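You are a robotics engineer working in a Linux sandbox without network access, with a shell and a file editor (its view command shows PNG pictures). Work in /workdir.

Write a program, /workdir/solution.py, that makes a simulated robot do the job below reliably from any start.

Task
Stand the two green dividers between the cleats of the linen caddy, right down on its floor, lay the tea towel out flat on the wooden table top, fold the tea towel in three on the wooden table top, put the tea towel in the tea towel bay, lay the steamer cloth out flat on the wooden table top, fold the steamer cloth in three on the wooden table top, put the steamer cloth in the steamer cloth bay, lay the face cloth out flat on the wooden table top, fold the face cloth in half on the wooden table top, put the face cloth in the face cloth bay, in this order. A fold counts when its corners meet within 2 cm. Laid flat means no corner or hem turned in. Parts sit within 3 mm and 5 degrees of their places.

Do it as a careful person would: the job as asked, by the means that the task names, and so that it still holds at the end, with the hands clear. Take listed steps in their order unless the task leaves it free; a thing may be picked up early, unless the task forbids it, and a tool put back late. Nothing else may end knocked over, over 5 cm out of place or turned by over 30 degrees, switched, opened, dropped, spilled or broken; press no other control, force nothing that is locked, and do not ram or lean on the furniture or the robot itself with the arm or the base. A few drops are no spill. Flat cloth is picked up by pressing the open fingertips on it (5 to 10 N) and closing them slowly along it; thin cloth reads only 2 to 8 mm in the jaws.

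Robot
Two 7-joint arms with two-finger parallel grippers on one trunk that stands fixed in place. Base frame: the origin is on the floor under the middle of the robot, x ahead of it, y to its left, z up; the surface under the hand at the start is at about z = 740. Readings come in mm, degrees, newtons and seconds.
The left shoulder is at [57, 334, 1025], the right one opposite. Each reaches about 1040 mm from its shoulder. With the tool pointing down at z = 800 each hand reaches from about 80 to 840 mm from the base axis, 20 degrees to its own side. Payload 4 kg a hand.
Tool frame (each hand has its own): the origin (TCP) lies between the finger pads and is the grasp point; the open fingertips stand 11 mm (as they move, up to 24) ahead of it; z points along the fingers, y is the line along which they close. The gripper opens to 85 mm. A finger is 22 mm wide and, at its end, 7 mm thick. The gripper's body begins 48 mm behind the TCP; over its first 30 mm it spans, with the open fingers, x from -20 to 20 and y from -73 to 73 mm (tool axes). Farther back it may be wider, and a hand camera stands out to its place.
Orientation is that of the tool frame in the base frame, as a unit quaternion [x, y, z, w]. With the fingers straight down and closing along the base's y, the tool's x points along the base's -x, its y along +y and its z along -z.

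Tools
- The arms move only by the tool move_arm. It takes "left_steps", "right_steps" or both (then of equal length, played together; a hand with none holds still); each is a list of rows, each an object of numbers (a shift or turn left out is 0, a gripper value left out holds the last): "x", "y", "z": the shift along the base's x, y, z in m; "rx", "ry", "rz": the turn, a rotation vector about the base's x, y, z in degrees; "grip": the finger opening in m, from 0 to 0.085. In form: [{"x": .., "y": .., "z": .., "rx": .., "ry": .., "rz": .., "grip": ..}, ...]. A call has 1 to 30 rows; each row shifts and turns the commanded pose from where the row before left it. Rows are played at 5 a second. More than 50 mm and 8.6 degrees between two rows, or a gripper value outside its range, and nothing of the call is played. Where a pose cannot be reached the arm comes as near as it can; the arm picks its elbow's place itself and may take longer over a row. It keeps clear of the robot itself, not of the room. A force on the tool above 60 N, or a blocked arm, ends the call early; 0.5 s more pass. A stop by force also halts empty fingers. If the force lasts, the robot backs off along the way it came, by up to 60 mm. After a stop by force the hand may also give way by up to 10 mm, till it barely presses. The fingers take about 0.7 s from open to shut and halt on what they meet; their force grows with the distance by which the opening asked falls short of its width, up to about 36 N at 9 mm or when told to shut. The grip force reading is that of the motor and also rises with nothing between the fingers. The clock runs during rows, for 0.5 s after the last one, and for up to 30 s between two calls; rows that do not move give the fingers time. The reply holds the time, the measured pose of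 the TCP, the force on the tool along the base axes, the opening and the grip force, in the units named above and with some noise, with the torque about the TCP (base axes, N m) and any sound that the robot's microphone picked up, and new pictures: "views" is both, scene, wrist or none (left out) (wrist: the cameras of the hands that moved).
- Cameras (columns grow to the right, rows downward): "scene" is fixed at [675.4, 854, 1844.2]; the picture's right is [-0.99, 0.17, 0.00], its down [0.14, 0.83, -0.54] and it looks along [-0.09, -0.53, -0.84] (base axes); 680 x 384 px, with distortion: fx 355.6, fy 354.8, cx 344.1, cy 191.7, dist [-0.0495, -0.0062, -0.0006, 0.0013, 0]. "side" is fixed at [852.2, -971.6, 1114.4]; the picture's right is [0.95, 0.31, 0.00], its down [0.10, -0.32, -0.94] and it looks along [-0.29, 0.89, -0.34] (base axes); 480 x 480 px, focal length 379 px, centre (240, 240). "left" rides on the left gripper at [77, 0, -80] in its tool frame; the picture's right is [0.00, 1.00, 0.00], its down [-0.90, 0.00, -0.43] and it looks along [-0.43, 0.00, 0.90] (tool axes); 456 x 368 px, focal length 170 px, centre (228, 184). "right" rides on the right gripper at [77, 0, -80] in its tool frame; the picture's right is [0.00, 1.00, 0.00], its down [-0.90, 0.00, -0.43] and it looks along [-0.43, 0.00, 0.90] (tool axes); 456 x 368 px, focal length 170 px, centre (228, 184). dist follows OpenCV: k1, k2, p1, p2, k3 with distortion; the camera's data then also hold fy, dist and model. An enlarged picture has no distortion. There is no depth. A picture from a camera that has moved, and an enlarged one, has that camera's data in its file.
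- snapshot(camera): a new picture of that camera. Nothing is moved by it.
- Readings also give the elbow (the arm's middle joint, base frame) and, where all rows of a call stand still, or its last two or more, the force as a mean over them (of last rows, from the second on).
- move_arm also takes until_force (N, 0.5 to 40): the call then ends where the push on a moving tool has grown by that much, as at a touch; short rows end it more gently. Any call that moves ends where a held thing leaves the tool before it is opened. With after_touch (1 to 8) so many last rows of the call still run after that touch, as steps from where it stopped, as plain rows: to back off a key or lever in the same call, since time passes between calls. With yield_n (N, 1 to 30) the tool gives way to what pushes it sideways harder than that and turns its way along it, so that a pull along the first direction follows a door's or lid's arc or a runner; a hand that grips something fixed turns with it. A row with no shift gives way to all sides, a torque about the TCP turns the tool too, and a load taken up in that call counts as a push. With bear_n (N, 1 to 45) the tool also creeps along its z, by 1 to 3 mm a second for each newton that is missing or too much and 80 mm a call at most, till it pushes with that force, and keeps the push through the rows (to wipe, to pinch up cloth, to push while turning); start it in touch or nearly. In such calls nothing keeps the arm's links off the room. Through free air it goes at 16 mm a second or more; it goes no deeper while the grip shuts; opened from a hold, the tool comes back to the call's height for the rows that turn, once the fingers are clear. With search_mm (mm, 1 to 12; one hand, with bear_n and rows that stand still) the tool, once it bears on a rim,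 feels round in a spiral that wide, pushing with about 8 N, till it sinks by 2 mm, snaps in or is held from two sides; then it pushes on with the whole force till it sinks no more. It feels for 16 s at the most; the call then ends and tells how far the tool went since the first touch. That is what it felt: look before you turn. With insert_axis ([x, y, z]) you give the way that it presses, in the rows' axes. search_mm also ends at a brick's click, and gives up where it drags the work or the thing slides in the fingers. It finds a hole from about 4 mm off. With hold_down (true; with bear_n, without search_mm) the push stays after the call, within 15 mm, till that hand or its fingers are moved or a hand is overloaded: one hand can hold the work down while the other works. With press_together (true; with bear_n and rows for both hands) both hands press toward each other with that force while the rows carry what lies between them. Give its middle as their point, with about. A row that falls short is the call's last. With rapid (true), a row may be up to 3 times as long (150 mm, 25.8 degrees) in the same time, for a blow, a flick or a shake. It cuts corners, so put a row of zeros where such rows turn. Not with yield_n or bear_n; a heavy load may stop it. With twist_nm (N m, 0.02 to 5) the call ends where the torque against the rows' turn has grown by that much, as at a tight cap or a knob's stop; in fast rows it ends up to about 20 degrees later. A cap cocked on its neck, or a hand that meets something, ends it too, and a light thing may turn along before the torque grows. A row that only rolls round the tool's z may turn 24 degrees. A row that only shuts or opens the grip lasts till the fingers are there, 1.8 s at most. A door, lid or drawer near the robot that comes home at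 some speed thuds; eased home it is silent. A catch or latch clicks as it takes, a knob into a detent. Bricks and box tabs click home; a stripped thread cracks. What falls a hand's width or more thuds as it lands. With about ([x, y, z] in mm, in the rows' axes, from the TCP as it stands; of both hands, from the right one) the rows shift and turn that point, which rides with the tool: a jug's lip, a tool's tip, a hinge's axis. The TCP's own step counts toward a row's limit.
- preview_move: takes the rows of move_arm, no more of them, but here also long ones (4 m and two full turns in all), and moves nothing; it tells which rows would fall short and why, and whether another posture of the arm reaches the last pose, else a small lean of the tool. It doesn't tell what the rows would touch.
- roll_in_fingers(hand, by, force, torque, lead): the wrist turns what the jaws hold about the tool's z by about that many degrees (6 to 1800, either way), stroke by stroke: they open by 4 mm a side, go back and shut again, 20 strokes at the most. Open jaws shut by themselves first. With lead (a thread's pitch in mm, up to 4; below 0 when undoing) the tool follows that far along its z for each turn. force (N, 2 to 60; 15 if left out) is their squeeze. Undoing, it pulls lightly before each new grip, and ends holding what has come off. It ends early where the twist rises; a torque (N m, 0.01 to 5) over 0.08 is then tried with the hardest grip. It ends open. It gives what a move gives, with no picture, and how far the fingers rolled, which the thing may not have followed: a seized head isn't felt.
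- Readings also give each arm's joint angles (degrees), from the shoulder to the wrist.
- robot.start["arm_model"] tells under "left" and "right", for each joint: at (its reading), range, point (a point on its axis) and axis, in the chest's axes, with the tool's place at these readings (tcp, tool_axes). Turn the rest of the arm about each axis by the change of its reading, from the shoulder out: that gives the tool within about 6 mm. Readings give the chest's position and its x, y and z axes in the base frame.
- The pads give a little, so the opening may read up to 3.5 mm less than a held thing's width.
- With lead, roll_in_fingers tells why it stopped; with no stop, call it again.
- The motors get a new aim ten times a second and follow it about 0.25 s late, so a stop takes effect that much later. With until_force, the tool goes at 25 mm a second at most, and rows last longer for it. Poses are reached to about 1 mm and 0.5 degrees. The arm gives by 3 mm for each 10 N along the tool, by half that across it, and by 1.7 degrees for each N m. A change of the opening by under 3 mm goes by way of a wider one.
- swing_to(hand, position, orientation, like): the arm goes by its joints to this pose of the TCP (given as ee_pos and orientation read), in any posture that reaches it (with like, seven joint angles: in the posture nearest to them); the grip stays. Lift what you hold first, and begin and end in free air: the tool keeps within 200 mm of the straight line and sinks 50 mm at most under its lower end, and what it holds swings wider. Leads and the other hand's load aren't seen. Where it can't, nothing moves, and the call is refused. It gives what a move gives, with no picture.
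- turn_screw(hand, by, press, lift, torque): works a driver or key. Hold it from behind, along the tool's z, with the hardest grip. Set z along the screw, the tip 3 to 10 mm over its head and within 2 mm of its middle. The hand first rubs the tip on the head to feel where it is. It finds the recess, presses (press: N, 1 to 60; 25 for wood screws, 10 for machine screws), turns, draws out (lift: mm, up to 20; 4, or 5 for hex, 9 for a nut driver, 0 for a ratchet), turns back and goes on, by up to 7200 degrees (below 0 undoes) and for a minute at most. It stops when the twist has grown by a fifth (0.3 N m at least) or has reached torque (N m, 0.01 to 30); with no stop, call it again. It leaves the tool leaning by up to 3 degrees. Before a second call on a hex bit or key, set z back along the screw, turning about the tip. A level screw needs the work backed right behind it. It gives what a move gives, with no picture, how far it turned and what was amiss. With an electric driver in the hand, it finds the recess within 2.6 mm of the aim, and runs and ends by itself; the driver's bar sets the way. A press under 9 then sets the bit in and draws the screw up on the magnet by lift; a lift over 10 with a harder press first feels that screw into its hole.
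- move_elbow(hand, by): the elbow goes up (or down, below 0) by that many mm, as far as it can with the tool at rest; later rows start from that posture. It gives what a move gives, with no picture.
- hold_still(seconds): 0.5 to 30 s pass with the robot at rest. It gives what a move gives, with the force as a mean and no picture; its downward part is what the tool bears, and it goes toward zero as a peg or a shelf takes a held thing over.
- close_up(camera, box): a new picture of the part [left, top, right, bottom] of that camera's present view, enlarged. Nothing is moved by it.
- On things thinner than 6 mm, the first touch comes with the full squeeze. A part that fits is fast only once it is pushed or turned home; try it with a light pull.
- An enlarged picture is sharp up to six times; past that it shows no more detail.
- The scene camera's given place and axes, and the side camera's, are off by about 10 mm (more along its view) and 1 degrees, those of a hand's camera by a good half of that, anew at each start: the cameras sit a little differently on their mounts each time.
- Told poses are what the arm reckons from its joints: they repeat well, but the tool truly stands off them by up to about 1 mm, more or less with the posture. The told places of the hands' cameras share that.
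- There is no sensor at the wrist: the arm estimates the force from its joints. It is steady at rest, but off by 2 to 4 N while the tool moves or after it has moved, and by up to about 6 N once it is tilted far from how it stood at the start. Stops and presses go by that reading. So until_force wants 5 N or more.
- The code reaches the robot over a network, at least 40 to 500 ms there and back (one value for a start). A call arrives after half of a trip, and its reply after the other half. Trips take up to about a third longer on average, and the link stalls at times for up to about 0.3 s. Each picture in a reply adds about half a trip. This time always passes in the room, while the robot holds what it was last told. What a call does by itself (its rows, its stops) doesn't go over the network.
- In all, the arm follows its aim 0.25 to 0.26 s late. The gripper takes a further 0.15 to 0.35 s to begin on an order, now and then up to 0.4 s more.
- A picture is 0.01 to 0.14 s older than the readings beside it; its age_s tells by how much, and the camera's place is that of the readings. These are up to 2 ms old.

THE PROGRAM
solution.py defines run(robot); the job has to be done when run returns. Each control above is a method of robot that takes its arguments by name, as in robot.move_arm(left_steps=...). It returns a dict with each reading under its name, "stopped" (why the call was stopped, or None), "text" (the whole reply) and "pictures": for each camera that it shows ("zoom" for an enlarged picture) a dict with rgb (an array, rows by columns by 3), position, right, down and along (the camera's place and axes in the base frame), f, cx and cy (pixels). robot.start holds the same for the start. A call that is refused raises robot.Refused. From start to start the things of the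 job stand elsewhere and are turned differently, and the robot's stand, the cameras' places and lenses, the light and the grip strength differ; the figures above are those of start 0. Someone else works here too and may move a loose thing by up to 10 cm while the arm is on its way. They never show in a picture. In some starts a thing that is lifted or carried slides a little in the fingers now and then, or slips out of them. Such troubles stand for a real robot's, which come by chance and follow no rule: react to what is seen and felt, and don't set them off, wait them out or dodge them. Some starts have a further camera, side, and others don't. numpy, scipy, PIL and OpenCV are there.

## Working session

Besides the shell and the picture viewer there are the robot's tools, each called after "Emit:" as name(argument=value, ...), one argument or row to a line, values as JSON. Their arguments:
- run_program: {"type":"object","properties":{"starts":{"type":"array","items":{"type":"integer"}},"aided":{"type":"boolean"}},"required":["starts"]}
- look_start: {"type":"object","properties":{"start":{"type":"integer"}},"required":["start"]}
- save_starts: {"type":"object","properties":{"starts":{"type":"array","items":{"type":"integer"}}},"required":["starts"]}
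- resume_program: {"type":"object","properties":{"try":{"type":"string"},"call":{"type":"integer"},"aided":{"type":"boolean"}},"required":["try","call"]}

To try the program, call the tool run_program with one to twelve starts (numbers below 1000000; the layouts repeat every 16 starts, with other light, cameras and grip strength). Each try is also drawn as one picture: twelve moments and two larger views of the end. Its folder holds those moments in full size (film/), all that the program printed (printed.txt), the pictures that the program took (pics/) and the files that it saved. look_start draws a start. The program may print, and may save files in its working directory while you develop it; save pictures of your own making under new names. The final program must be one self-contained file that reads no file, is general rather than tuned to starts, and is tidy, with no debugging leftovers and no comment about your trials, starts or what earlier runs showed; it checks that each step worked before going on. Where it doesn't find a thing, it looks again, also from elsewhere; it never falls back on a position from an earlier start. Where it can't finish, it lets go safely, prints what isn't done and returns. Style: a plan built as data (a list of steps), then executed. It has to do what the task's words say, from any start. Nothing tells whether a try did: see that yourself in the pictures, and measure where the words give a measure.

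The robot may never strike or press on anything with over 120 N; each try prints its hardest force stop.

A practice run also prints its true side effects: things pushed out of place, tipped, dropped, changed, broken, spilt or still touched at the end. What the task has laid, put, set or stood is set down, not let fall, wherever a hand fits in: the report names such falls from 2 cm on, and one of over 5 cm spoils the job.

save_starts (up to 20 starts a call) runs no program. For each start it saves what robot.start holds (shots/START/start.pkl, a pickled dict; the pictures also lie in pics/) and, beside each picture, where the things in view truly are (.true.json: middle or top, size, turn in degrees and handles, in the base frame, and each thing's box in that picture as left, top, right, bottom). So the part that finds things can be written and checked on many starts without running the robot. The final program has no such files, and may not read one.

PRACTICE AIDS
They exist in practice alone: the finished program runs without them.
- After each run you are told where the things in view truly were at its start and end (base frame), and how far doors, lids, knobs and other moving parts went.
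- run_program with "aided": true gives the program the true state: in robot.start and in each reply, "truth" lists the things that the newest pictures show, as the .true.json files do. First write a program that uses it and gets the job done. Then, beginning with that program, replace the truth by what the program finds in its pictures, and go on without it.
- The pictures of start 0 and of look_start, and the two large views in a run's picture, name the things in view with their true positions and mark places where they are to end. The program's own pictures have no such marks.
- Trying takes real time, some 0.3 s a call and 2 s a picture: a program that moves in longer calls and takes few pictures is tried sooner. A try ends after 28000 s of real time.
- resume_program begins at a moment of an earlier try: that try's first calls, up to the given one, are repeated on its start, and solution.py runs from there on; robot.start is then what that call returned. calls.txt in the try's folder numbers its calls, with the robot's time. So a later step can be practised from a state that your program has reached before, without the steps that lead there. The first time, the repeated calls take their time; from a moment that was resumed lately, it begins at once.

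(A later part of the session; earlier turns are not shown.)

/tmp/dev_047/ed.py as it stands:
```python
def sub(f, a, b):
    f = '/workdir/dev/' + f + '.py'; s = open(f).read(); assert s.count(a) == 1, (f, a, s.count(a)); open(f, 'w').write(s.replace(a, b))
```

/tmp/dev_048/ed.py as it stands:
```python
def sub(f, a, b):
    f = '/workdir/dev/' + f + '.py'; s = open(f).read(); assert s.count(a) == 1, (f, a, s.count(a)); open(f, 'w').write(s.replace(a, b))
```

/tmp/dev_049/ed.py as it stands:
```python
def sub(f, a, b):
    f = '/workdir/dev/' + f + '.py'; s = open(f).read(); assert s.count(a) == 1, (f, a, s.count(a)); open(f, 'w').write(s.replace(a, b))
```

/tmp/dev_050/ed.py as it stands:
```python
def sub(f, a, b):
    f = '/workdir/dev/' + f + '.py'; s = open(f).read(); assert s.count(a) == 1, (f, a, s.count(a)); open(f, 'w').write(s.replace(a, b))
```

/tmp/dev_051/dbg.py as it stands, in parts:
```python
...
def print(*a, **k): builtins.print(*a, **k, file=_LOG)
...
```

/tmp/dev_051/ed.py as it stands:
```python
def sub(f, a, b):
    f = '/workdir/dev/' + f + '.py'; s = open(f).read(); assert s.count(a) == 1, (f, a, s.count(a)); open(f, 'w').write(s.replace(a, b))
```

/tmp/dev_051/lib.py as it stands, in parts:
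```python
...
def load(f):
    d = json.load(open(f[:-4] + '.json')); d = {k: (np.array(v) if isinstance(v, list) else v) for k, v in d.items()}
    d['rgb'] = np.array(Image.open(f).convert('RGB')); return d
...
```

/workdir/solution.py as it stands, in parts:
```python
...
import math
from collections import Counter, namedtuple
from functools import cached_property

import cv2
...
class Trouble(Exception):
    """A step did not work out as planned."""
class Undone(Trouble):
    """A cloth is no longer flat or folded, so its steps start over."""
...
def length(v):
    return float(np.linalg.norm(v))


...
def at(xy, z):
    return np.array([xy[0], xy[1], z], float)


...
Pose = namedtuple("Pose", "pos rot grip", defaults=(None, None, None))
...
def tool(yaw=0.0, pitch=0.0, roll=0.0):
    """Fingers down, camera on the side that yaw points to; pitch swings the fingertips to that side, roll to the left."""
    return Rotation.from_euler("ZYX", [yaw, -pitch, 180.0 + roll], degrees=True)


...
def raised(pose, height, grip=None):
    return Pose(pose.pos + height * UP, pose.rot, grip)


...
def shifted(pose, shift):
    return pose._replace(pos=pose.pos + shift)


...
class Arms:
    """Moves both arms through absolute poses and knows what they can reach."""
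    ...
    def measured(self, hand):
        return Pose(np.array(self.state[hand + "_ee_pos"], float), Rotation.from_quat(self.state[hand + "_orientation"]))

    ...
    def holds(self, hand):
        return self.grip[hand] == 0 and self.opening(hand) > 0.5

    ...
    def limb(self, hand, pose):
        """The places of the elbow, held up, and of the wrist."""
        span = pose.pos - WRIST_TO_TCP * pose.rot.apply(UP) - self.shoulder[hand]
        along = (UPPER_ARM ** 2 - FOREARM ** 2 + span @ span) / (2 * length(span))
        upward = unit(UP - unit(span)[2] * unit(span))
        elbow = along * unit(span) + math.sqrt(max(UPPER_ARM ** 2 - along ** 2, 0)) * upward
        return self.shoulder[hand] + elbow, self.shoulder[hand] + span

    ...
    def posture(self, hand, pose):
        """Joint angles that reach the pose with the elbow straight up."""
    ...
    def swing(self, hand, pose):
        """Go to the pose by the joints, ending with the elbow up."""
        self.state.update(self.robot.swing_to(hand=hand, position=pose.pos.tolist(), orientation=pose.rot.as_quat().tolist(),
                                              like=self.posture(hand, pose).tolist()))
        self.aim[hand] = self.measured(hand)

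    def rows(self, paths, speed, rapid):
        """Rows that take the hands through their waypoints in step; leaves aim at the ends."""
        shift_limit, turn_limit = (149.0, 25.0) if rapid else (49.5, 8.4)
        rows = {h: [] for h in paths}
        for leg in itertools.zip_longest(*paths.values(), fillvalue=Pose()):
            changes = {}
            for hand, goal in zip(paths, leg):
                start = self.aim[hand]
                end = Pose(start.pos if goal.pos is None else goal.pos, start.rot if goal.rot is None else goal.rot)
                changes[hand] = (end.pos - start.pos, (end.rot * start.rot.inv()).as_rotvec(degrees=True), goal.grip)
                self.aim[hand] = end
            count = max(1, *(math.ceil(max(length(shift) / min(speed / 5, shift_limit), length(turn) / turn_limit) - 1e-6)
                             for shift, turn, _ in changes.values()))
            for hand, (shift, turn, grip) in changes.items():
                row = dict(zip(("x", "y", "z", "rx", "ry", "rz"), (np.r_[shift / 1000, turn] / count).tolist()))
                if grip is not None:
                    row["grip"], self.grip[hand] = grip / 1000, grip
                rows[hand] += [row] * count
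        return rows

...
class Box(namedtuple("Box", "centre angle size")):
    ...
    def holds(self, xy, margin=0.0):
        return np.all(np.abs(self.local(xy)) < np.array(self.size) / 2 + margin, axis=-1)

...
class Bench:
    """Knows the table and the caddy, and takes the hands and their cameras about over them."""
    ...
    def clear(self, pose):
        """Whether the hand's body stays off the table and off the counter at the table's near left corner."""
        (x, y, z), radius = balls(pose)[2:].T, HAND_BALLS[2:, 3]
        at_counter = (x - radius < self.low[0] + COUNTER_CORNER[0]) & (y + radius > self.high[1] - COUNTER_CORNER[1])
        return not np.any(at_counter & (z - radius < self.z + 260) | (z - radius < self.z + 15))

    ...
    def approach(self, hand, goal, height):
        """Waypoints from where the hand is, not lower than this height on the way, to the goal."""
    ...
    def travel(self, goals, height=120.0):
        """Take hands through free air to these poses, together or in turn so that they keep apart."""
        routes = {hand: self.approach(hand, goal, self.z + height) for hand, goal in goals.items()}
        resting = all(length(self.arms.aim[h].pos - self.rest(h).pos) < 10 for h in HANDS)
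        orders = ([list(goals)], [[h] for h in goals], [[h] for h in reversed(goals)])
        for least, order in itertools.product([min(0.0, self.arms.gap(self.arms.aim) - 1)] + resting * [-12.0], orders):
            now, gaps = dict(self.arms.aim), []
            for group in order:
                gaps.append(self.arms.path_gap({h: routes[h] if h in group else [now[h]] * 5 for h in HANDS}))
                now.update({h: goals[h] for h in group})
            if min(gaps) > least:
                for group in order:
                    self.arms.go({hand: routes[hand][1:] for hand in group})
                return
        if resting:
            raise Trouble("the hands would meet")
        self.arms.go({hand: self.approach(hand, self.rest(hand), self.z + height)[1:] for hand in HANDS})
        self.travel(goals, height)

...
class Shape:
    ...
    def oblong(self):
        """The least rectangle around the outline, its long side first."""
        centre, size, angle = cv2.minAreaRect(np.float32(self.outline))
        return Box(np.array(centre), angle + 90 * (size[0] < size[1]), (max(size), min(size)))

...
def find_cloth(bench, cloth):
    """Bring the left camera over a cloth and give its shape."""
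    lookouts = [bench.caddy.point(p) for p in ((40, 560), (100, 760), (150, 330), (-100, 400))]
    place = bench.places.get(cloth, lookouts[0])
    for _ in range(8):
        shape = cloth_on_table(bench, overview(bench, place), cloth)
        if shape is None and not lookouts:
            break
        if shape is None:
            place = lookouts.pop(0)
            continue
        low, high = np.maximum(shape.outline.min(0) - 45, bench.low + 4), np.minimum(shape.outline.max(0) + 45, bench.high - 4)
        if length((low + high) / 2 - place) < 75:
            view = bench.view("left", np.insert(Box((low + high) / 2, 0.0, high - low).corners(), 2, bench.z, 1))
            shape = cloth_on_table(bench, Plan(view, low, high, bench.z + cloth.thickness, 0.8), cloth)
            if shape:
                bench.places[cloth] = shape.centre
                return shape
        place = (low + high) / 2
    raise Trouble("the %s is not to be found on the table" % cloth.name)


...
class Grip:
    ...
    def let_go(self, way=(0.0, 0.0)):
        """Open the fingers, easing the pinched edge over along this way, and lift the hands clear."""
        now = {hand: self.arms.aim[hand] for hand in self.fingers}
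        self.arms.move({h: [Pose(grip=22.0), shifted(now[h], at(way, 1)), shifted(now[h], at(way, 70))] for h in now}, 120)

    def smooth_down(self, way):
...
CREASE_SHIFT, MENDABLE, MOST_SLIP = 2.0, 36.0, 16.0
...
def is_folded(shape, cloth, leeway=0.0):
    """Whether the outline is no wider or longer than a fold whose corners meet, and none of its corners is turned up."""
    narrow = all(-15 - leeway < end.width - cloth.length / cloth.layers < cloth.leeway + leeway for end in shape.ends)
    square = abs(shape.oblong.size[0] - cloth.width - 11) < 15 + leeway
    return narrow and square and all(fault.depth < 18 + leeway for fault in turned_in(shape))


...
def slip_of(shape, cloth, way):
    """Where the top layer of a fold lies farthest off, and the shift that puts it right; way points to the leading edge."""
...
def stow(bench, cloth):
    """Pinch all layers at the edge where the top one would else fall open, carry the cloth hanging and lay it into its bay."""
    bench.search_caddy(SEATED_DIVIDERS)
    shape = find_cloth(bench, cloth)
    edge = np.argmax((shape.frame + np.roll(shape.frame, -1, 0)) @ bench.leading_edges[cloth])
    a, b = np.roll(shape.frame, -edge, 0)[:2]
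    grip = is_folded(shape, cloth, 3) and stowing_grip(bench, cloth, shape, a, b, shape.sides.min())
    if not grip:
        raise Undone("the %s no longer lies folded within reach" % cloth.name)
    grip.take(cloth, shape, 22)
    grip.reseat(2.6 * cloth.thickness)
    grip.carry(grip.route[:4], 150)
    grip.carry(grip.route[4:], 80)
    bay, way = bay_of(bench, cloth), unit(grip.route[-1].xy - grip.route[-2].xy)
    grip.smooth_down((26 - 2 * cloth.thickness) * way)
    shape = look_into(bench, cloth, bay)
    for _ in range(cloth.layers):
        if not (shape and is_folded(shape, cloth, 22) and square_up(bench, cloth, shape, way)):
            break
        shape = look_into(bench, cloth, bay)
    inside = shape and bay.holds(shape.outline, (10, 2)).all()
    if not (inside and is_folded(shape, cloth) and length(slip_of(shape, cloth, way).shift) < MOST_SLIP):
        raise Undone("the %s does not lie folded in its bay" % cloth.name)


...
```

```bash
cd /workdir; sed -e "s/op=re.findall(r'OPEN \\\\w+ (\\\\\[.\*\\\\\])',part)/op=[' '.join(re.findall(r'(?:OPEN \\\\w+|NOTE \\\\w+) (.*)',part))]/" dev/an32.py > dev/an33.py; grep -n "op=" dev/an33.py | cut -c1-220; timeout 300 python3 dev/an33.py 049 048 2>&1 | grep -v '^fac' | sed -e 's/ L [0-9,]*//g; s/ F0\.[0-9]*//g' | sort -s -k1,1 | cut -c1-200; grep -h "NOTE" runs/050_start1*/log.txt | head -5
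```

```text
16:            part=L.split('LOOK %d '%(i-1))[1].split('LOOK %d '%i)[0]; op=[' '.join(re.findall(r'(?:OPEN \w+|NOTE \w+) (.*)',part))]
ste 128 19 tilt 2.0 [7.0, 5.5]  [(3.3, 37), (2.2, 37)] [3.3, 2.2] [(3.3, 37), (2.2, 37)] ok d 73,83 w+0+8 f0 => d 77,83 w+0+0 f0
ste 129 17 tilt 4.0 [5.9, 8.1]  [(3.7, 24), (4.1, 23)] [3.7, 4.1] [(3.7, 24), (4.1, 23)] ok d 71,83 w+3+6 f0 => d 78,84 w-6+1 f0
ste 130 25 tilt 2.0 [7.5, 3.7]  [(3.7, 30), (3.7, 31)] [3.7, 3.7] [(3.7, 30), (3.7, 31)] ok d 82,71 w+1+6 f0 => d 79,66 w+0+1 f0
ste 131 32 tilt 4.0 [8.8, 6.4]  [(7.6, 22), (2.4, 24)] [7.6, 2.4] [(3.6, 25), (2.4, 24)] NO d 83,39 w-2+1 f0 => d 73,60 w+4+8 f13 -> d 70,103 w+3+19 f16 -> d 71,88 w-9+0 f0
ste 132 31 tilt 2.0 [7.5, 6.0]  [(2.3, 41), (2.9, 32)] [2.3, 2.9] [(2.3, 41), (2.9, 32)] ok d 78,71 w+4+4 f0 => d 84,76 w+0+4 f0
ste 134 17 tilt 2.0 [10.5, 7.0]  [(10.1, 19), (2.3, 20)] [10.1, 2.3] [(10.1, 20), (2.3, 20)] ok d 80,82 w+3+7 f0 => d 99,78 w+0+14 f9 -> d 99,78 w+0+15 f9 -> d 82,74 w+0+2 f0
ste 135 17 tilt 4.0 [8.8, 4.5]  [(2.8, 36), (4.5, 22)] [2.8, 4.5] [(2.8, 36), (4.5, 22)] ok d 81,81 w+6+6 f0 => d 77,84 w+1+5 f9
ste 136 36 tilt 2.0 [2.9, 6.5]  [(2.9, 29), (3.6, 21)] [2.9, 3.6] [(2.9, 29), (3.6, 21)] ok d 75,74 w+1+6 f0 => d 75,49 w-5-2 f0
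ste 137 29 tilt 4.0 [2.4, 7.3]  [(2.4, 39), (6.8, 34)] [2.4, 6.8] [(2.4, 39), (7.7, 30)] NO d 69,79 w+6+7 f0 => d 68,142 w+1+22 f45
ste 138 30 tilt 2.0 [5.5, 6.3]  [(2.2, 28), (3.0, 31)] [2.2, 3.0] [(2.2, 28), (3.0, 31)] ok d 68,70 w+0+5 f0 => d 83,84 w+0+2 f12 -> d 82,92 w+0+9 f12 -> d 81,90 w-1+8 f10
ste 139 22 tilt 4.0 [2.3, 7.5]  [(2.3, 22), (2.3, 29)] [2.3, 2.3] [(2.3, 22), (2.3, 29)] ok d 77,60 w-6-2 f0 => d 86,95 w+2+11 f16 -> d 86,95 w+3+12 f9 -> d 87,75 w-4+3 f7
ste 116 19 tilt 4.0 [2.9, 2.9]  [(2.9, 36), (2.5, 36)] [2.9, 2.5] [(2.9, 36), (2.5, 36)] ok d 61,81 w-3+8 f0 => d 79,103 w+3+16 f0
ste 117 22 tilt 4.0 [6.9, 8.7]  [(3.9, 20), (8.7, 21)] [3.9, 8.7] [(3.9, 22), (8.1, 15)] ok d 82,74 w-3+7 f0 => d 81,78 w+0+1 f0
ste 118 19 tilt 4.0 [5.2, 2.8]  [(2.4, 30), (2.4, 29)] [2.4, 2.4] [(2.4, 30), (2.4, 29)] ok d 86,86 w+7+7 f0 => d 103,98 w+17+21 f13
ste 119 18 tilt 4.0 [1.9, 2.9]  [(1.9, 38), (2.9, 38)] [1.9, 2.9] [(1.9, 38), (2.9, 38)] NO d 88,86 w+6+7 f0 => d 107,89 w+9+25 f12
ste 119 43 tilt 4.0 [7.2, 4.8]  [(6.7, 33), (1.9, 38)] [6.7, 1.9] [(4.1, 38), (1.9, 38)] NO d 81,85 w+0+4 f0 => d 98,78 w+1+15 f7
ste 119 61 tilt 4.0 [8.4, 8.9]  [(8.4, 34), (8.4, 38)] [8.4, 8.4] [(6.5, 30), (7.9, 38)] NO d 74,67 w+0+0 f0 => d 79,99 w-2+19 f15
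ste 120 45 tilt 4.0 [8.0, 2.7]  [(4.0, 28), (2.7, 28)] [4.0, 2.7] [(4.0, 28), (2.7, 28)] NO d 77,89 w+4+11 f0 => d 83,107 w+1+22 f10
ste 121 31 tilt 4.0 [2.8, 8.0]  [(2.8, 29), (2.4, 29)] [2.8, 2.4] [(2.8, 29), (2.4, 29)] NO d 84,95 w+5+11 f0 => d 115,105 w+19+29 f14
ste 121 46 tilt 4.0 [6.0, 7.2]  [(2.4, 29), (2.8, 29)] [2.4, 2.8] [(2.4, 29), (2.8, 29)] NO d 79,82 w+0+4 f0 => d 96,93 w+14+15 f13
ste 121 56 tilt 4.0 [8.0, 2.8]  [(8.0, 22), (2.8, 29)] [8.0, 2.8] [(8.0, 21), (2.8, 29)] NO d 65,71 w+6+7 f0 => d 69,59 w-4+4 f0
ste 123 29 tilt 4.0 [6.4, 8.8]  [(2.4, 27), (2.8, 35)] [2.4, 2.8] [(2.4, 27), (2.8, 35)] NO d 104,101 w+18+19 f0 => d 103,107 w+20+22 f14
ste 123 44 tilt 4.0 [7.2, 8.0]  [(6.0, 23), (2.4, 30)] [6.0, 2.4] [(3.6, 36), (2.4, 30)] ok d 80,80 w+4+5 f0 => d 91,81 w+0+11 f8
ste 124 19 tilt 4.0 [6.4, 4.4]  [(3.2, 29), (4.4, 30)] [3.2, 4.4] [(3.2, 29), (4.4, 30)] ok d 95,79 w+7+12 f0 => d 94,82 w+3+10 f0
ste 125 35 tilt 4.0 [5.3, 4.8]  [(2.4, 29), (2.4, 29)] [2.4, 2.4] [(2.4, 29), (2.4, 29)] NO d 86,86 w+6+7 f0 => d 109,106 w+23+24 f12
ste 126 17 tilt 4.0 [6.8, 5.2]  [(3.2, 26), (3.2, 26)] [3.2, 3.2] [(3.2, 26), (3.2, 26)] ok d 80,85 w+5+7 f0 => d 80,83 w+3+4 f7
tea 128 9 tilt 4.0 [6.3, 3.3]  [(3.0, 37), (3.0, 37)] [3.0, 3.0] [(3.0, 37), (3.0, 37)] ok d 112,122 w-3+3 f0 => d 114,153 w-5+23 f17 -> d 109,131 w-3+4 f16
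tea 129 7 tilt 2.0 [6.7, 8.9]  [(4.1, 23), (8.5, 22)] [4.1, 8.5] [(4.1, 23), (3.3, 23)] ok d 111,117 w+2+3 f0 => d 121,120 w-3+0 f0
tea 130 15 tilt 4.0 [8.2, 7.5]  [(2.7, 31), (3.1, 31)] [2.7, 3.1] [(2.7, 31), (3.1, 31)] ok d 115,115 w+2+4 f0 => d 136,131 w+4+8 f9 -> d 129,129 w+2+2 f8
tea 131 10 tilt 2.0 [3.2, 8.4]  [(2.8, 25), (3.2, 25)] [2.8, 3.2] [(2.8, 25), (3.2, 25)] ok d 114,137 w+3+12 f0 => d 138,143 w+15+17 f0 -> d 136,129 w+5+13 f11 -> d 122,129 w-2+3 f13
tea 132 11 tilt 4.0 [6.8, 5.7]  [(3.9, 34), (2.9, 42)] [3.9, 2.9] [(3.9, 34), (2.9, 42)] ok d 118,121 w+0+1 f0 => d 132,115 w-1+9 f10 -> d 127,115 w+0+5 f8
tea 133 21 tilt 2.0 [4.8, 3.8]  [(3.2, 41), (3.8, 42)] [3.2, 3.8] [(3.2, 41), (3.8, 42)] NO d 118,124 w-1+0 f0 => d 136,122 w-3+12 f0 -> d 135,122 w-1+8 f0 -> d 115,119 w-10+1 f0 -> d 115,109 w-9+10 f
tea 134 9 tilt 4.0 [7.0, 11.7]  [(3.1, 20), (11.3, 20)] [3.1, 11.3] [(3.1, 20), (11.3, 20)] ok d 120,116 w+0+1 f8 => d 128,127 w+1+2 f9
tea 135 8 tilt 2.0 [5.9, 6.3]  [(3.5, 35), (3.8, 35)] [3.5, 3.8] [(3.5, 35), (3.8, 35)] ok d 116,115 w-2+0 f7 => d 122,117 w-8-7 f0
tea 136 19 tilt 4.0 [5.2, 7.2]  [(3.1, 30), (3.1, 30)] [3.1, 3.1] [(3.1, 30), (3.1, 30)] ok d 120,108 w+0+10 f8 => d 138,119 w+5+11 f7 -> d 129,119 w+3+4 f9
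tea 137 18 tilt 2.0 [7.3, 8.4]  [(3.5, 38), (8.4, 37)] [3.5, 8.4] [(3.5, 39), (7.9, 39)] ok d 112,118 w+0+3 f0 => d 113,122 w-5-3 f0
tea 138 14 tilt 4.0 [3.7, 5.5]  [(3.7, 34), (3.3, 34)] [3.7, 3.3] [(3.7, 34), (3.3, 34)] ok d 115,111 w+4+5 f0 => d 130,129 w+4+7 f14
tea 139 11 tilt 2.0 [6.7, 7.5]  [(2.9, 28), (4.1, 29)] [2.9, 4.1] [(2.9, 28), (4.1, 29)] ok d 120,113 w+0+5 f10 => d 133,110 w-1+4 f9
tea 116 10 tilt 4.0 [8.3, 7.2]  [(3.2, 36), (4.3, 36)] [3.2, 4.3] [(3.2, 36), (4.3, 36)] ok d 115,109 w-3+2 f0 => d 121,117 w-2+0 f15
tea 117 14 tilt 4.0 [7.2, 8.4]  [(3.6, 21), (7.5, 20)] [3.6, 7.5] [(3.6, 21), (3.3, 21)] ok d 118,111 w+3+4 f0 => d 135,124 w+0+10 f7
tea 118 10 tilt 4.0 [8.0, 6.0]  [(2.8, 30), (4.0, 21)] [2.8, 4.0] [(2.8, 30), (4.0, 21)] ok d 115,112 w-2-2 f10 => d 135,129 w+7+10 f14
tea 119 10 tilt 4.0 [7.2, 7.7]  [(4.8, 37), (5.3, 23)] [4.8, 5.3] [(4.8, 38), (4.8, 37)] ok d 114,125 w+1+1 f0 => d 117,121 w-6-1 f0
tea 120 16 tilt 4.0 [6.7, 7.1]  [(5.2, 28), (4.8, 28)] [5.2, 4.8] [(5.2, 28), (4.8, 28)] ok d 123,113 w+0+7 f0 => d 133,122 w-1+0 f0
tea 121 22 tilt 4.0 [4.8, 3.2]  [(4.8, 28), (3.2, 29)] [4.8, 3.2] [(4.8, 28), (3.2, 29)] ok d 113,118 w-11+0 f0 => d 122,115 w-4-1 f0
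tea 122 13 tilt 4.0 [3.6, 8.4]  [(3.1, 25), (3.1, 25)] [3.1, 3.1] [(3.1, 25), (3.1, 25)] NO d 135,121 w-3+11 f0 => d 147,140 w+19+22 f12
tea 122 28 tilt 4.0 [8.7, 2.5]  [(2.5, 26), (2.5, 24)] [2.5, 2.5] [(2.5, 26), (2.5, 24)] NO d 122,136 w+4+14 f0 => d 128,250 w-51-19 f35
tea 123 22 tilt 4.0 [8.0, 6.8]  [(4.4, 35), (2.4, 36)] [4.4, 2.4] [(4.4, 35), (2.4, 36)] ok d 113,139 w+1+12 f0 => d 109,130 w-2+0 f24
tea 124 9 tilt 4.0 [7.6, 3.6]  [(5.2, 30), (3.6, 29)] [5.2, 3.6] [(5.2, 30), (3.6, 29)] ok d 114,116 w+0+3 f7 => d 115,140 w-3+16 f8
tea 125 8 tilt 4.0 [7.7, 3.3]  [(6.4, 15), (3.3, 28)] [6.4, 3.3] [(5.9, 22), (3.3, 28)] ok d 123,117 w-1+0 f0 => d 138,122 w-6+14 f0
tea 126 7 tilt 4.0 [5.2, 6.4]  [(3.2, 26), (2.9, 26)] [3.2, 2.9] [(3.2, 26), (2.9, 26)] ok d 128,125 w+4+6 f0 => d 147,131 w+8+19 f9
tea 127 8 tilt 4.0 [10.5, 10.9]  [(10.5, 22), (10.5, 21)] [10.5, 10.5] [(10.1, 22), (10.1, 24)] NO d 119,120 w-2+0 f0 => d 141,168 w+2+36 f25
NOTE grip [(5.6, 31), (4.4, 37)]
NOTE grip [(4.4, 39), (4.4, 34)]
NOTE grip [(4.0, 43), (4.0, 43)]
NOTE grip [(5.2, 29), (4.8, 43)]
NOTE reseat [5.2, 4.8] [(5.2, 29), (4.8, 43)]
```

```bash
cd /workdir; cat > dev/t_elbow.py <<'EOF'

def run(robot):
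    b = Bench(robot); a = b.arms
    def tell(tag, h):
        now = a.measured(h); e = np.array(a.state[h + '_elbow']); m = a.limb(h, now)[0]
        print(tag, h, 't %.1f' % a.state['clock'], 'off', np.round(e - m), 'joints', np.round(a.state[h + '_joint angles']), 'want', np.round(a.posture(h, now)), 'pos', np.round(now.pos), a.state.get('stopped'))
    def elbow(h, by):
        try:
            r = robot.move_elbow(hand=h, by=by); a.state.update(r); print('   ', r['text'][:110].replace('\n', ' | '))
        except robot.Refused as e: print('refused', e)
        tell('elbow %d' % by, h)
    tell('start', 'left'); elbow('left', 150); elbow('left', 150)
    a.swing('right', Pose(np.array([445., -280, 970]), tool(0, 10))); tell('rest', 'right')
    elbow('right', -70); elbow('right', 150); elbow('right', -70)
    a.swing('right', a.measured('right')); tell('swing', 'right')
EOF
cat dev/p[0-9]_*.py dev/t_elbow.py > solution.py; python3 -m py_compile solution.py
```

```text
(no output)
```

Emit:
run_program(
  starts=[154],
  aided=true,
)

```text
start 154: the program ran to its end; ended at 23 s after 7 calls; force stops 0; side effects: none; picture: runs/052_start154/film.png
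truly, at the start (base frame, mm): caddy divider middle [467.0, 26.0, 761.0], turned 18.0 degrees; caddy divider middle [410.0, -64.0, 761.0], turned -6.0 degrees; tea towel middle [318.0, 371.0, 755.0], its own corners [[253.0, 483.0, 766.0], [230.0, 434.0, 744.0], [435.0, 281.0, 741.0], [345.0, 349.0, 761.0]], 27% lying open; wooden table top top [551.0, 150.0, 740.0], turned -90.0 degrees; tea towel bay top [335.0, -260.0, 746.0], turned -90.0 degrees; steamer cloth middle [620.0, 392.0, 762.0], its own corners [[565.0, 442.0, 742.0], [615.0, 334.0, 741.0], [595.0, 339.0, 757.0], [650.0, 480.0, 741.0]], 21% lying open; steamer cloth bay top [488.0, -260.0, 746.0], turned -90.0 degrees; face cloth middle [649.0, 131.0, 758.0], its own corners [[563.0, 165.0, 743.0], [611.0, 76.0, 745.0], [784.0, 76.0, 743.0], [652.0, 231.0, 744.0]], 38% lying open; face cloth bay top [638.0, -260.0, 746.0], turned -90.0 degrees; linen caddy middle [485.0, -260.0, 762.0], turned -90.0 degrees
truly, at the end (base frame, mm): caddy divider middle [467.0, 26.0, 761.0], turned 18.0 degrees; caddy divider middle [410.0, -64.0, 761.0], turned -6.0 degrees; tea towel middle [318.0, 371.0, 755.0], its own corners [[253.0, 483.0, 766.0], [230.0, 434.0, 744.0], [435.0, 281.0, 741.0], [345.0, 349.0, 761.0]], 27% lying open; wooden table top top [551.0, 150.0, 740.0], turned -90.0 degrees; tea towel bay top [335.0, -260.0, 746.0], turned -90.0 degrees; steamer cloth middle [620.0, 392.0, 762.0], its own corners [[565.0, 442.0, 742.0], [615.0, 334.0, 741.0], [595.0, 339.0, 757.0], [650.0, 480.0, 741.0]], 21% lying open; steamer cloth bay top [488.0, -260.0, 746.0], turned -90.0 degrees; face cloth middle [649.0, 131.0, 758.0], its own corners [[563.0, 165.0, 743.0], [611.0, 76.0, 745.0], [784.0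, 76.0, 743.0], [652.0, 231.0, 744.0]], 38% lying open; face cloth bay top [638.0, -260.0, 746.0], turned -90.0 degrees; linen caddy middle [485.0, -260.0, 762.0], turned -90.0 degrees; orange t-shirt middle [355.0, -644.0, 777.0], its own corners (two of the hem, then the upper outer ends) [[285.0, -646.0, 747.0], [346.0, -647.0, 746.0], [385.0, -741.0, 746.0], [298.0, -565.0, 751.0]], the middle of its top edge [441.0, -643.0, 748.0], 19% lying open; washing basket middle [453.0, -655.0, 777.0], turned -90.0 degrees; orange t-shirt middle [557.0, -663.0, 778.0], its own corners (two of the hem, then the upper outer ends) [[541.0, -706.0, 746.0], [544.0, -640.0, 746.0], [540.0, -573.0, 746.0], [596.0, -721.0, 746.0]], the middle of its top edge [561.0, -626.0, 793.0], 18% lying open
start left t 0.0 off [  8. -42.  -3.] joints [   9.   20.   26.   94.   -9.   69. -162.] want [ -10.   19.    0.   93.   -0.   68. -170.] pos [484. 399. 995.] None
    clock: 1.4 | left_ee_pos: [483.5, 399.4, 995.1] | left_orientation: [0.0, 1.0, 0.0, 0.0] | left_force: [0.1, 0.0, -0
elbow 150 left t 1.4 off [  8. -42.  -3.] joints [   9.   20.   26.   94.   -9.   69. -162.] want [ -10.   19.    0.   93.   -0.   68. -170.] pos [484. 399. 995.] None
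    clock: 2.2 | left_ee_pos: [483.5, 399.4, 995.1] | left_orientation: [0.0, 1.0, 0.0, 0.0] | left_force: [0.0, -0.1, 0
elbow 150 left t 2.2 off [  8. -42.  -3.] joints [   9.   20.   26.   94.   -9.   69. -162.] want [ -10.   19.    0.   93.   -0.   68. -170.] pos [484. 399. 995.] None
rest right t 10.4 off [ 0. -0. -0.] joints [ 10.   9.   1. 112.   2.  49. -10.] want [  9.   9.   0. 112.   2.  49. -10.] pos [ 445. -280.  970.] None
    clock: 14.1 | left_ee_pos: [483.5, 399.4, 995.1] | left_orientation: [0.0, 1.0, 0.0, 0.0] | left_force: [-0.7, -1.1,
elbow -70 right t 14.1 off [  83. -195.  -71.] joints [-49.  36. -88. 111.  47.  66. -55.] want [  8.   9.   0. 113.   2.  48. -10.] pos [ 445. -280.  970.] None
    clock: 16.3 | left_ee_pos: [483.4, 399.4, 995.2] | left_orientation: [0.0, 1.0, 0.0, 0.0] | left_force: [-0.7, -0.9,
elbow 150 right t 16.3 off [ 14. -60.  -6.] joints [-29.  14. -46. 111.  16.  50. -24.] want [  8.   9.   0. 113.   2.  48. -10.] pos [ 445. -280.  970.] None
    clock: 18.5 | left_ee_pos: [483.5, 399.4, 995.1] | left_orientation: [0.0, 1.0, 0.0, 0.0] | left_force: [-0.9, -0.8,
elbow -70 right t 18.5 off [  82. -194.  -69.] joints [-49.  36. -87. 111.  46.  66. -55.] want [  8.   9.   0. 113.   2.  48. -10.] pos [ 444. -280.  970.] None
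swing right t 23.1 off [ 0. -2. -0.] joints [  8.   9.  -1. 112.   2.  49. -10.] want [  8.   9.   0. 112.   2.  49. -10.] pos [ 444. -280.  970.] None
```

```bash
cd /workdir; cat > /tmp/fix1.py <<'EOF'
exec(open('/workdir/dev/ed.py').read())
sub('p0_head', '''from collections import Counter, namedtuple
''', '''from collections import Counter, namedtuple
from contextlib import suppress
''')
sub('p1_arms', '''    def rows(self, paths, speed, rapid):''', '''    def straighten(self, hand):
        """Bring an arm whose joints have wandered back to the elbow-up posture that reach and room are reckoned for."""
        now = self.measured(hand)
        if np.abs(self.posture(hand, now) - self.state[hand + "_joint angles"]).max() > 40:
            with suppress(self.robot.Refused):
                self.swing(hand, now)

    def rows(self, paths, speed, rapid):''')
sub('p3_bench', '''        routes = {hand: self.approach(hand, goal, self.z + height) for hand, goal in goals.items()}
''', '''        for hand in goals:
            if self.arms.aim[hand].pos[2] > self.z + 200:
                self.arms.straighten(hand)
        routes = {hand: self.approach(hand, goal, self.z + height) for hand, goal in goals.items()}
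''')
sub('p5_shape', '''    raise Trouble("the %s is not to be found on the table" % cloth.name)''', '''    raise Undone("the %s is not to be found on the table" % cloth.name)''')
sub('p6_grip', '''        """Open the fingers, easing the pinched edge over along this way, and lift the hands clear."""
        now = {hand: self.arms.aim[hand] for hand in self.fingers}
        self.arms.move({h: [Pose(grip=22.0), shifted(now[h], at(way, 1)), shifted(now[h], at(way, 70))] for h in now}, 120)
''', '''        """Open the fingers a little, ease the pinched edge over along this way, and open them wide as the hands lift clear."""
        eased = {hand: shifted(self.arms.aim[hand], at(way, 1)) for hand in self.fingers}
        self.arms.move({hand: [Pose(grip=22.0), pose, raised(pose, 23), raised(pose, 69, 70.0), Pose()]
                        for hand, pose in eased.items()}, 120)
''')
sub('p7_cloth', '''    inside = shape and bay.holds(shape.outline, (10, 2)).all()
    if not (inside and is_folded(shape, cloth) and length(slip_of(shape, cloth, way).shift) < MOST_SLIP):
''', '''    neat = shape and is_folded(shape, cloth) and shape.area > 0.9 * np.prod(shape.oblong.size)
    if not (neat and bay.holds(shape.outline, (10, 2)).all() and length(slip_of(shape, cloth, way).shift) < MOST_SLIP):
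''')
EOF
python3 /tmp/fix1.py
cat > dev/t_post.py <<'EOF'

import sys
class Enough(BaseException): pass
_move, _swing, LAST = Arms.move, Arms.swing, {}
def move(self, paths, speed=250.0, **o):
    ok = _move(self, paths, speed, **o)
    for h in paths:
        now = self.measured(h); j = np.array(self.state[h + '_joint angles']); d = np.abs(self.posture(h, now) - j).max()
        if abs(d - LAST.get(h, 0)) > 15 or not ok and 'until_force' not in o:
            LAST[h] = d
            print('t%d %s %s d%d j%s e%d p%s %s' % (self.state['clock'], sys._getframe(2).f_code.co_name, h[0], d, j.astype(int).tolist(), length(np.array(self.state[h + '_elbow']) - self.limb(h, now)[0]), now.pos.astype(int).tolist(), '' if ok else 'SHORT'))
    if self.state['clock'] > 265: raise Enough()
    return ok
def swing(self, hand, pose):
    t = self.state['clock']; _swing(self, hand, pose); LAST[hand] = 0
    print('t%d SWING %s %.1fs j%s' % (t, hand, self.state['clock'] - t, np.array(self.state[hand + '_joint angles']).astype(int).tolist()))
Arms.move, Arms.swing = move, swing
_run = run
def run(robot):
    try: _run(robot)
    except Enough: pass
EOF
cat dev/p[0-9]_*.py dev/t_post.py > solution.py; python3 -m py_compile solution.py; cd /tmp; timeout 100 python3 /tmp/smoke4.py 2>&1 | tail -3
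```

```text
139 10 tea ok out 18 -5 34 58 1.0 2
139 21 ste ok out 20 3 69 93 1.0 5
139 33 fac ie folded in its bay out 16 0 52 75 1.0 4
```

Emit:
run_program(
  starts=[154,162],
  aided=true,
)

```text
start 154: the program ran to its end; ended at 266 s after 149 calls; force stops 0; side effects: none; picture: runs/053_start154/film.png
truly, at the start (base frame, mm): caddy divider middle [467.0, 26.0, 761.0], turned 18.0 degrees; caddy divider middle [410.0, -64.0, 761.0], turned -6.0 degrees; tea towel middle [318.0, 371.0, 755.0], its own corners [[253.0, 483.0, 766.0], [230.0, 434.0, 744.0], [435.0, 281.0, 741.0], [345.0, 349.0, 761.0]], 27% lying open; wooden table top top [551.0, 150.0, 740.0], turned -90.0 degrees; tea towel bay top [335.0, -260.0, 746.0], turned -90.0 degrees; steamer cloth middle [620.0, 392.0, 762.0], its own corners [[565.0, 442.0, 742.0], [615.0, 334.0, 741.0], [595.0, 339.0, 757.0], [650.0, 480.0, 741.0]], 21% lying open; steamer cloth bay top [488.0, -260.0, 746.0], turned -90.0 degrees; face cloth middle [649.0, 131.0, 758.0], its own corners [[563.0, 165.0, 743.0], [611.0, 76.0, 745.0], [784.0, 76.0, 743.0], [652.0, 231.0, 744.0]], 38% lying open; face cloth bay top [638.0, -260.0, 746.0], turned -90.0 degrees; linen caddy middle [485.0, -260.0, 762.0], turned -90.0 degrees
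truly, at the end (base frame, mm): caddy divider middle [418.0, -261.0, 767.0], turned 90.0 degrees; caddy divider middle [548.0, -261.0, 767.0], turned 90.0 degrees; tea towel middle [633.0, 163.0, 745.0], its own corners [[709.0, 337.0, 760.0], [629.0, 306.0, 741.0], [479.0, 0.0, 746.0], [729.0, -26.0, 741.0]], 73% lying open; wooden table top top [551.0, 150.0, 740.0], turned -90.0 degrees; tea towel bay top [329.0, -261.0, 746.0], turned -90.0 degrees; steamer cloth middle [620.0, 393.0, 762.0], its own corners [[564.0, 442.0, 742.0], [619.0, 336.0, 741.0], [595.0, 339.0, 757.0], [650.0, 480.0, 741.0]], 21% lying open; steamer cloth bay top [482.0, -261.0, 746.0], turned -90.0 degrees; face cloth middle [456.0, 619.0, 751.0], its own corners [[308.0, 679.0, 750.0], [441.0, 573.0, 743.0], [616.0, 630.0, 743.0], [458.0, 630.0, 743.0]], 51% lying open; face cloth bay top [632.0, -261.0, 746.0], turned -90.0 degrees; linen caddy middle [479.0, -261.0, 762.0], turned -90.0 degrees; orange t-shirt middle [355.0, -644.0, 777.0], its own corners (two of the hem, then the upper outer ends) [[285.0, -646.0, 747.0], [346.0, -647.0, 746.0], [385.0, -741.0, 746.0], [298.0, -565.0, 751.0]], the middle of its top edge [441.0, -643.0, 748.0], 19% lying open; washing basket middle [453.0, -655.0, 777.0], turned -90.0 degrees; orange t-shirt middle [557.0, -663.0, 778.0], its own corners (two of the hem, then the upper outer ends) [[541.0, -706.0, 746.0], [544.0, -640.0, 746.0], [540.0, -573.0, 746.0], [596.0, -721.0, 746.0]], the middle of its top edge [561.0, -626.0, 793.0], 18% lying open
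t0 SWING left 9.5s j[-11, 7, 0, 85, -3, 69, 12]
t9 SWING right 8.3s j[10, 8, -2, 85, 4, 69, -13]
t25 travel r d16 j[3, -4, -15, 136, 10, 31, -26] e11 p[343, -266, 940] 
t30 travel l d15 j[9, 39, 14, 105, -15, 37, 88] e41 p[509, 328, 785] 
t41 travel r d62 j[-41, 31, -62, 94, 21, 69, 65] e147 p[479, -293, 991] 
t41 SWING right 4.2s j[-1, 18, 0, 95, -8, 66, 94]
t48 travel r d42 j[75, 19, 42, 107, -7, 48, -36] e75 p[406, -72, 950] 
t48 SWING right 2.8s j[42, 16, 0, 106, 12, 48, -55]
t65 run r d21 j[0, 30, -15, 116, 43, 20, 39] e44 p[538, -262, 844] 
t77 travel r d44 j[-30, 24, -44, 93, 10, 66, 76] e92 p[485, -290, 989] 
t77 SWING right 3.1s j[-1, 18, 0, 95, -8, 66, 94]
t83 travel r d20 j[20, 39, 20, 94, -17, 49, 6] e56 p[551, -261, 837] 
t90 travel r d2 j[-2, 18, -2, 94, -7, 66, 93] e6 p[483, -293, 989] 
t94 travel r d34 j[67, 19, 34, 83, -4, 70, -34] e55 p[443, -26, 1065] 
t101 pick_divider r d18 j[51, 48, 18, 86, -18, 49, -8] e55 p[468, 24, 788] 
t107 run r d37 j[32, 18, 17, 139, 23, 4, 51] e30 p[406, -261, 843] 
t110 run r d95 j[29, 22, 17, 142, 23, -3, 51] e32 p[404, -259, 824] 
t112 run r d11 j[2, 29, -11, 119, 10, 32, 68] e35 p[416, -259, 817] 
t128 travel l d31 j[27, 13, 31, 72, -7, 90, 3] e38 p[495, 299, 1154] 
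lay the tea towel out flat: the fingers missed the face cloth
t174 hang_by_tip l d60 j[-9, 8, 60, 99, -7, 76, -18] e50 p[228, 637, 1055] 
t177 lay_down l d40 j[-12, 57, 40, 77, -39, 58, -30] e123 p[548, 638, 773] 
t213 hang_by_hem l d23 j[17, 43, 23, 34, -18, 80, 25] e30 p[762, 190, 1125]

start 162: the program ran to its end; ended at 267 s after 138 calls; force stops 0; side effects: linen tea is still touched; picture: runs/053_start162/film.png
truly, at the start (base frame, mm): caddy divider middle [420.0, 173.0, 761.0], turned 34.0 degrees; caddy divider middle [408.0, 49.0, 761.0], turned 4.0 degrees; tea towel middle [320.0, 447.0, 756.0], its own corners [[240.0, 563.0, 764.0], [222.0, 504.0, 741.0], [462.0, 391.0, 741.0], [444.0, 418.0, 741.0]], 27% lying open; wooden table top top [551.0, 250.0, 740.0], turned -90.0 degrees; tea towel bay top [335.0, -160.0, 746.0], turned -90.0 degrees; steamer cloth middle [621.0, 489.0, 755.0], its own corners [[607.0, 542.0, 741.0], [587.0, 441.0, 748.0], [626.0, 411.0, 748.0], [686.0, 595.0, 741.0]], 32% lying open; steamer cloth bay top [488.0, -160.0, 746.0], turned -90.0 degrees; face cloth middle [654.0, 217.0, 760.0], its own corners [[579.0, 281.0, 743.0], [602.0, 180.0, 743.0], [777.0, 137.0, 743.0], [698.0, 306.0, 744.0]], 34% lying open; face cloth bay top [638.0, -160.0, 746.0], turned -90.0 degrees; linen caddy middle [485.0, -160.0, 762.0], turned -90.0 degrees
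truly, at the end (base frame, mm): caddy divider middle [415.0, -159.0, 767.0], turned 90.0 degrees; caddy divider middle [545.0, -158.0, 767.0], turned 90.0 degrees; tea towel middle [545.0, 184.0, 743.0], its own corners [[721.0, 126.0, 746.0], [710.0, 273.0, 741.0], [356.0, 311.0, 742.0], [366.0, 86.0, 741.0]], 88% lying open; wooden table top top [551.0, 250.0, 740.0], turned -90.0 degrees; tea towel bay top [326.0, -159.0, 746.0], turned -90.0 degrees; steamer cloth middle [622.0, 490.0, 755.0], its own corners [[607.0, 542.0, 741.0], [588.0, 440.0, 747.0], [644.0, 410.0, 741.0], [686.0, 595.0, 741.0]], 32% lying open; steamer cloth bay top [480.0, -159.0, 746.0], turned -90.0 degrees; face cloth middle [451.0, 737.0, 750.0], its own corners [[300.0, 778.0, 754.0], [407.0, 736.0, 743.0], [587.0, 784.0, 744.0], [443.0, 832.0, 744.0]], 51% lying open; face cloth bay top [630.0, -158.0, 746.0], turned -90.0 degrees; linen caddy middle [476.0, -159.0, 762.0], turned -90.0 degrees
t0 SWING left 8.2s j[-11, 8, 0, 85, -3, 69, 11]
t8 SWING right 8.2s j[13, 8, 1, 84, 3, 69, -12]
t24 travel l d23 j[-60, 3, -23, 133, -32, 26, 64] e9 p[374, 472, 935] 
t41 travel r d41 j[-16, 25, -41, 92, 9, 65, 64] e87 p[482, -197, 990] 
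t41 SWING right 3.5s j[10, 19, -1, 93, -7, 65, 81]
t49 travel r d54 j[110, 21, 54, 109, -7, 52, -56] e101 p[254, 21, 951] 
t49 SWING right 3.7s j[69, 16, 0, 107, 15, 53, -80]
t74 run r d28 j[2, 46, -28, 88, 25, 52, 51] e92 p[548, -159, 817] 
t80 SWING right 3.1s j[11, 20, -2, 92, -7, 65, 80]
t86 travel r d20 j[31, 41, 20, 89, -16, 52, -5] e56 p[547, -158, 836] 
t93 travel r d3 j[10, 19, -3, 93, -6, 64, 78] e9 p[479, -189, 989] 
t114 run r d27 j[50, 24, 18, 134, 43, 5, 12] e39 p[400, -158, 824] 
t127 travel r d3 j[23, 28, -3, 114, 2, 37, -27] e11 p[413, -159, 835] 
t141 travel l d2 j[13, 69, -2, 28, 2, 82, -71] e9 p[746, 161, 820] 
t153 hang_by_tip l d20 j[-53, 18, 20, 84, -6, 78, -15] e29 p[223, 736, 1053] 
t168 travel l d4 j[-13, 12, -4, 72, 0, 89, 9] e7 p[485, 401, 1154] 
t176 travel r d38 j[49, 76, -36, 24, 14, 64, 49] e51 p[416, 399, 826] 
t195 hang_by_hem r d16 j[51, 26, -16, 58, 7, 95, -16] e32 p[307, 100, 1123] 
t195 hang_by_hem l d52 j[-42, -12, -39, 99, -7, 90, -85] e75 p[299, 284, 1123] 
t204 lay_down l d22 j[-16, 60, -22, 62, 22, 60, -95] e66 p[684, 401, 773] 
t214 travel l d50 j[-21, 23, -50, 71, 20, 88, -26] e89 p[513, 251, 1124] 
t214 travel r d0 j[25, 11, 0, 109, 5, 50, -28] e1 p[435, -178, 970] 
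t214 SWING left 3.3s j[9, 16, 0, 72, 1, 86, -10]
t225 travel l d15 j[29, 37, 15, 101, -32, 36, -109] e40 p[534, 108, 824] 
t254 travel l d0 j[16, 20, 0, 67, 1, 87, -17] e3 p[528, 195, 1123] 
t260 travel l d24 j[14, 59, 24, 52, -22, 71, -119] e54 p[712, 271, 822]
```

```bash
cd /workdir; for s in 154 162; do echo == $s; cat runs/053_start$s/printed.txt | cut -c1-130 | head -70; done
```

```text
== 154
t0 SWING left 9.5s j[-11, 7, 0, 85, -3, 69, 12]
t9 SWING right 8.3s j[10, 8, -2, 85, 4, 69, -13]
t25 travel r d16 j[3, -4, -15, 136, 10, 31, -26] e11 p[343, -266, 940] 
t30 travel l d15 j[9, 39, 14, 105, -15, 37, 88] e41 p[509, 328, 785] 
t41 travel r d62 j[-41, 31, -62, 94, 21, 69, 65] e147 p[479, -293, 991] 
t41 SWING right 4.2s j[-1, 18, 0, 95, -8, 66, 94]
t48 travel r d42 j[75, 19, 42, 107, -7, 48, -36] e75 p[406, -72, 950] 
t48 SWING right 2.8s j[42, 16, 0, 106, 12, 48, -55]
t65 run r d21 j[0, 30, -15, 116, 43, 20, 39] e44 p[538, -262, 844] 
t77 travel r d44 j[-30, 24, -44, 93, 10, 66, 76] e92 p[485, -290, 989] 
t77 SWING right 3.1s j[-1, 18, 0, 95, -8, 66, 94]
t83 travel r d20 j[20, 39, 20, 94, -17, 49, 6] e56 p[551, -261, 837] 
t90 travel r d2 j[-2, 18, -2, 94, -7, 66, 93] e6 p[483, -293, 989] 
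t94 travel r d34 j[67, 19, 34, 83, -4, 70, -34] e55 p[443, -26, 1065] 
t101 pick_divider r d18 j[51, 48, 18, 86, -18, 49, -8] e55 p[468, 24, 788] 
t107 run r d37 j[32, 18, 17, 139, 23, 4, 51] e30 p[406, -261, 843] 
t110 run r d95 j[29, 22, 17, 142, 23, -3, 51] e32 p[404, -259, 824] 
t112 run r d11 j[2, 29, -11, 119, 10, 32, 68] e35 p[416, -259, 817] 
t128 travel l d31 j[27, 13, 31, 72, -7, 90, 3] e38 p[495, 299, 1154] 
lay the tea towel out flat: the fingers missed the face cloth
t174 hang_by_tip l d60 j[-9, 8, 60, 99, -7, 76, -18] e50 p[228, 637, 1055] 
t177 lay_down l d40 j[-12, 57, 40, 77, -39, 58, -30] e123 p[548, 638, 773] 
t213 hang_by_hem l d23 j[17, 43, 23, 34, -18, 80, 25] e30 p[762, 190, 1125] 
== 162
t0 SWING left 8.2s j[-11, 8, 0, 85, -3, 69, 11]
t8 SWING right 8.2s j[13, 8, 1, 84, 3, 69, -12]
t24 travel l d23 j[-60, 3, -23, 133, -32, 26, 64] e9 p[374, 472, 935] 
t41 travel r d41 j[-16, 25, -41, 92, 9, 65, 64] e87 p[482, -197, 990] 
t41 SWING right 3.5s j[10, 19, -1, 93, -7, 65, 81]
t49 travel r d54 j[110, 21, 54, 109, -7, 52, -56] e101 p[254, 21, 951] 
t49 SWING right 3.7s j[69, 16, 0, 107, 15, 53, -80]
t74 run r d28 j[2, 46, -28, 88, 25, 52, 51] e92 p[548, -159, 817] 
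t80 SWING right 3.1s j[11, 20, -2, 92, -7, 65, 80]
t86 travel r d20 j[31, 41, 20, 89, -16, 52, -5] e56 p[547, -158, 836] 
t93 travel r d3 j[10, 19, -3, 93, -6, 64, 78] e9 p[479, -189, 989] 
t114 run r d27 j[50, 24, 18, 134, 43, 5, 12] e39 p[400, -158, 824] 
t127 travel r d3 j[23, 28, -3, 114, 2, 37, -27] e11 p[413, -159, 835] 
t141 travel l d2 j[13, 69, -2, 28, 2, 82, -71] e9 p[746, 161, 820] 
t153 hang_by_tip l d20 j[-53, 18, 20, 84, -6, 78, -15] e29 p[223, 736, 1053] 
t168 travel l d4 j[-13, 12, -4, 72, 0, 89, 9] e7 p[485, 401, 1154] 
t176 travel r d38 j[49, 76, -36, 24, 14, 64, 49] e51 p[416, 399, 826] 
t195 hang_by_hem r d16 j[51, 26, -16, 58, 7, 95, -16] e32 p[307, 100, 1123] 
t195 hang_by_hem l d52 j[-42, -12, -39, 99, -7, 90, -85] e75 p[299, 284, 1123] 
t204 lay_down l d22 j[-16, 60, -22, 62, 22, 60, -95] e66 p[684, 401, 773] 
t214 travel l d50 j[-21, 23, -50, 71, 20, 88, -26] e89 p[513, 251, 1124] 
t214 travel r d0 j[25, 11, 0, 109, 5, 50, -28] e1 p[435, -178, 970] 
t214 SWING left 3.3s j[9, 16, 0, 72, 1, 86, -10]
t225 travel l d15 j[29, 37, 15, 101, -32, 36, -109] e40 p[534, 108, 824] 
t254 travel l d0 j[16, 20, 0, 67, 1, 87, -17] e3 p[528, 195, 1123] 
t260 travel l d24 j[14, 59, 24, 52, -22, 71, -119] e54 p[712, 271, 822] 
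```

```bash
cd /workdir; awk '$2>95 && $2<146' runs/051_start154/calls.txt | awk '{printf "%s:%s:%s ", $1,$2,substr($4,1,4)}'; cat > dev/t_flip.py <<'EOF'

import pickle, glob
def run(robot):
    s0 = pickle.load(open(sorted(glob.glob('/workdir/shots/*/start.pkl'))[0], 'rb'))
    class R:
        start = {**{k: s0[k] for k in ('arm_model', 'chest position')}, **robot.start}
        def __getattr__(self, k): return getattr(robot, k)
    b = Bench(R()); a = b.arms; h = 'right'
    def tell(tag):
        now = a.measured(h); e = np.array(a.state[h + '_elbow']); m = a.limb(h, now)[0]
        print(tag, 't %.1f' % a.state['clock'], 'off', np.round(e - m), 'joints', np.round(a.state[h + '_joint angles']), 'want', np.round(a.posture(h, now)), 'pos', np.round(now.pos))
        return np.abs(a.posture(h, now) - a.state[h + '_joint angles']).max() < 20
    tell('start')
    for name, pose in (('same', a.measured(h)), ('survey', Pose(np.array([520., -250, 1130]), tool(0, 18))), ('straight', Pose(np.array([700., -334, 1000]), tool(0, 50)))):
        try: a.swing(h, pose)
        except robot.Refused as e: print(name, 'refused', e)
        if tell(name): break
EOF
cat dev/p[0-9]_*.py dev/t_flip.py > solution.py; python3 -m py_compile solution.py
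```

```text
58:95.6:move 59:96.5:move 60:99.3:move 61:101.9:move 62:103.8:move 63:105.8:move 64:107.5:move 65:107.6:snap 66:111.4:move 67:113.5:move 68:114.4:move 69:117.4:move 70:117.4:snap 71:120.0:move 72:120.0:snap 73:120.2:clos 74:123.7:move 75:123.8:snap 76:125.0:move 77:126.6:move 78:129.5:move 79:132.1:move 80:132.8:move 81:133.6:move 82:135.1:move 83:137.8:move 84:138.8:move 85:142.1:move 86:142.1:snap 87:144.5:move 88:144.6:snap 89:144.7:clos 
```

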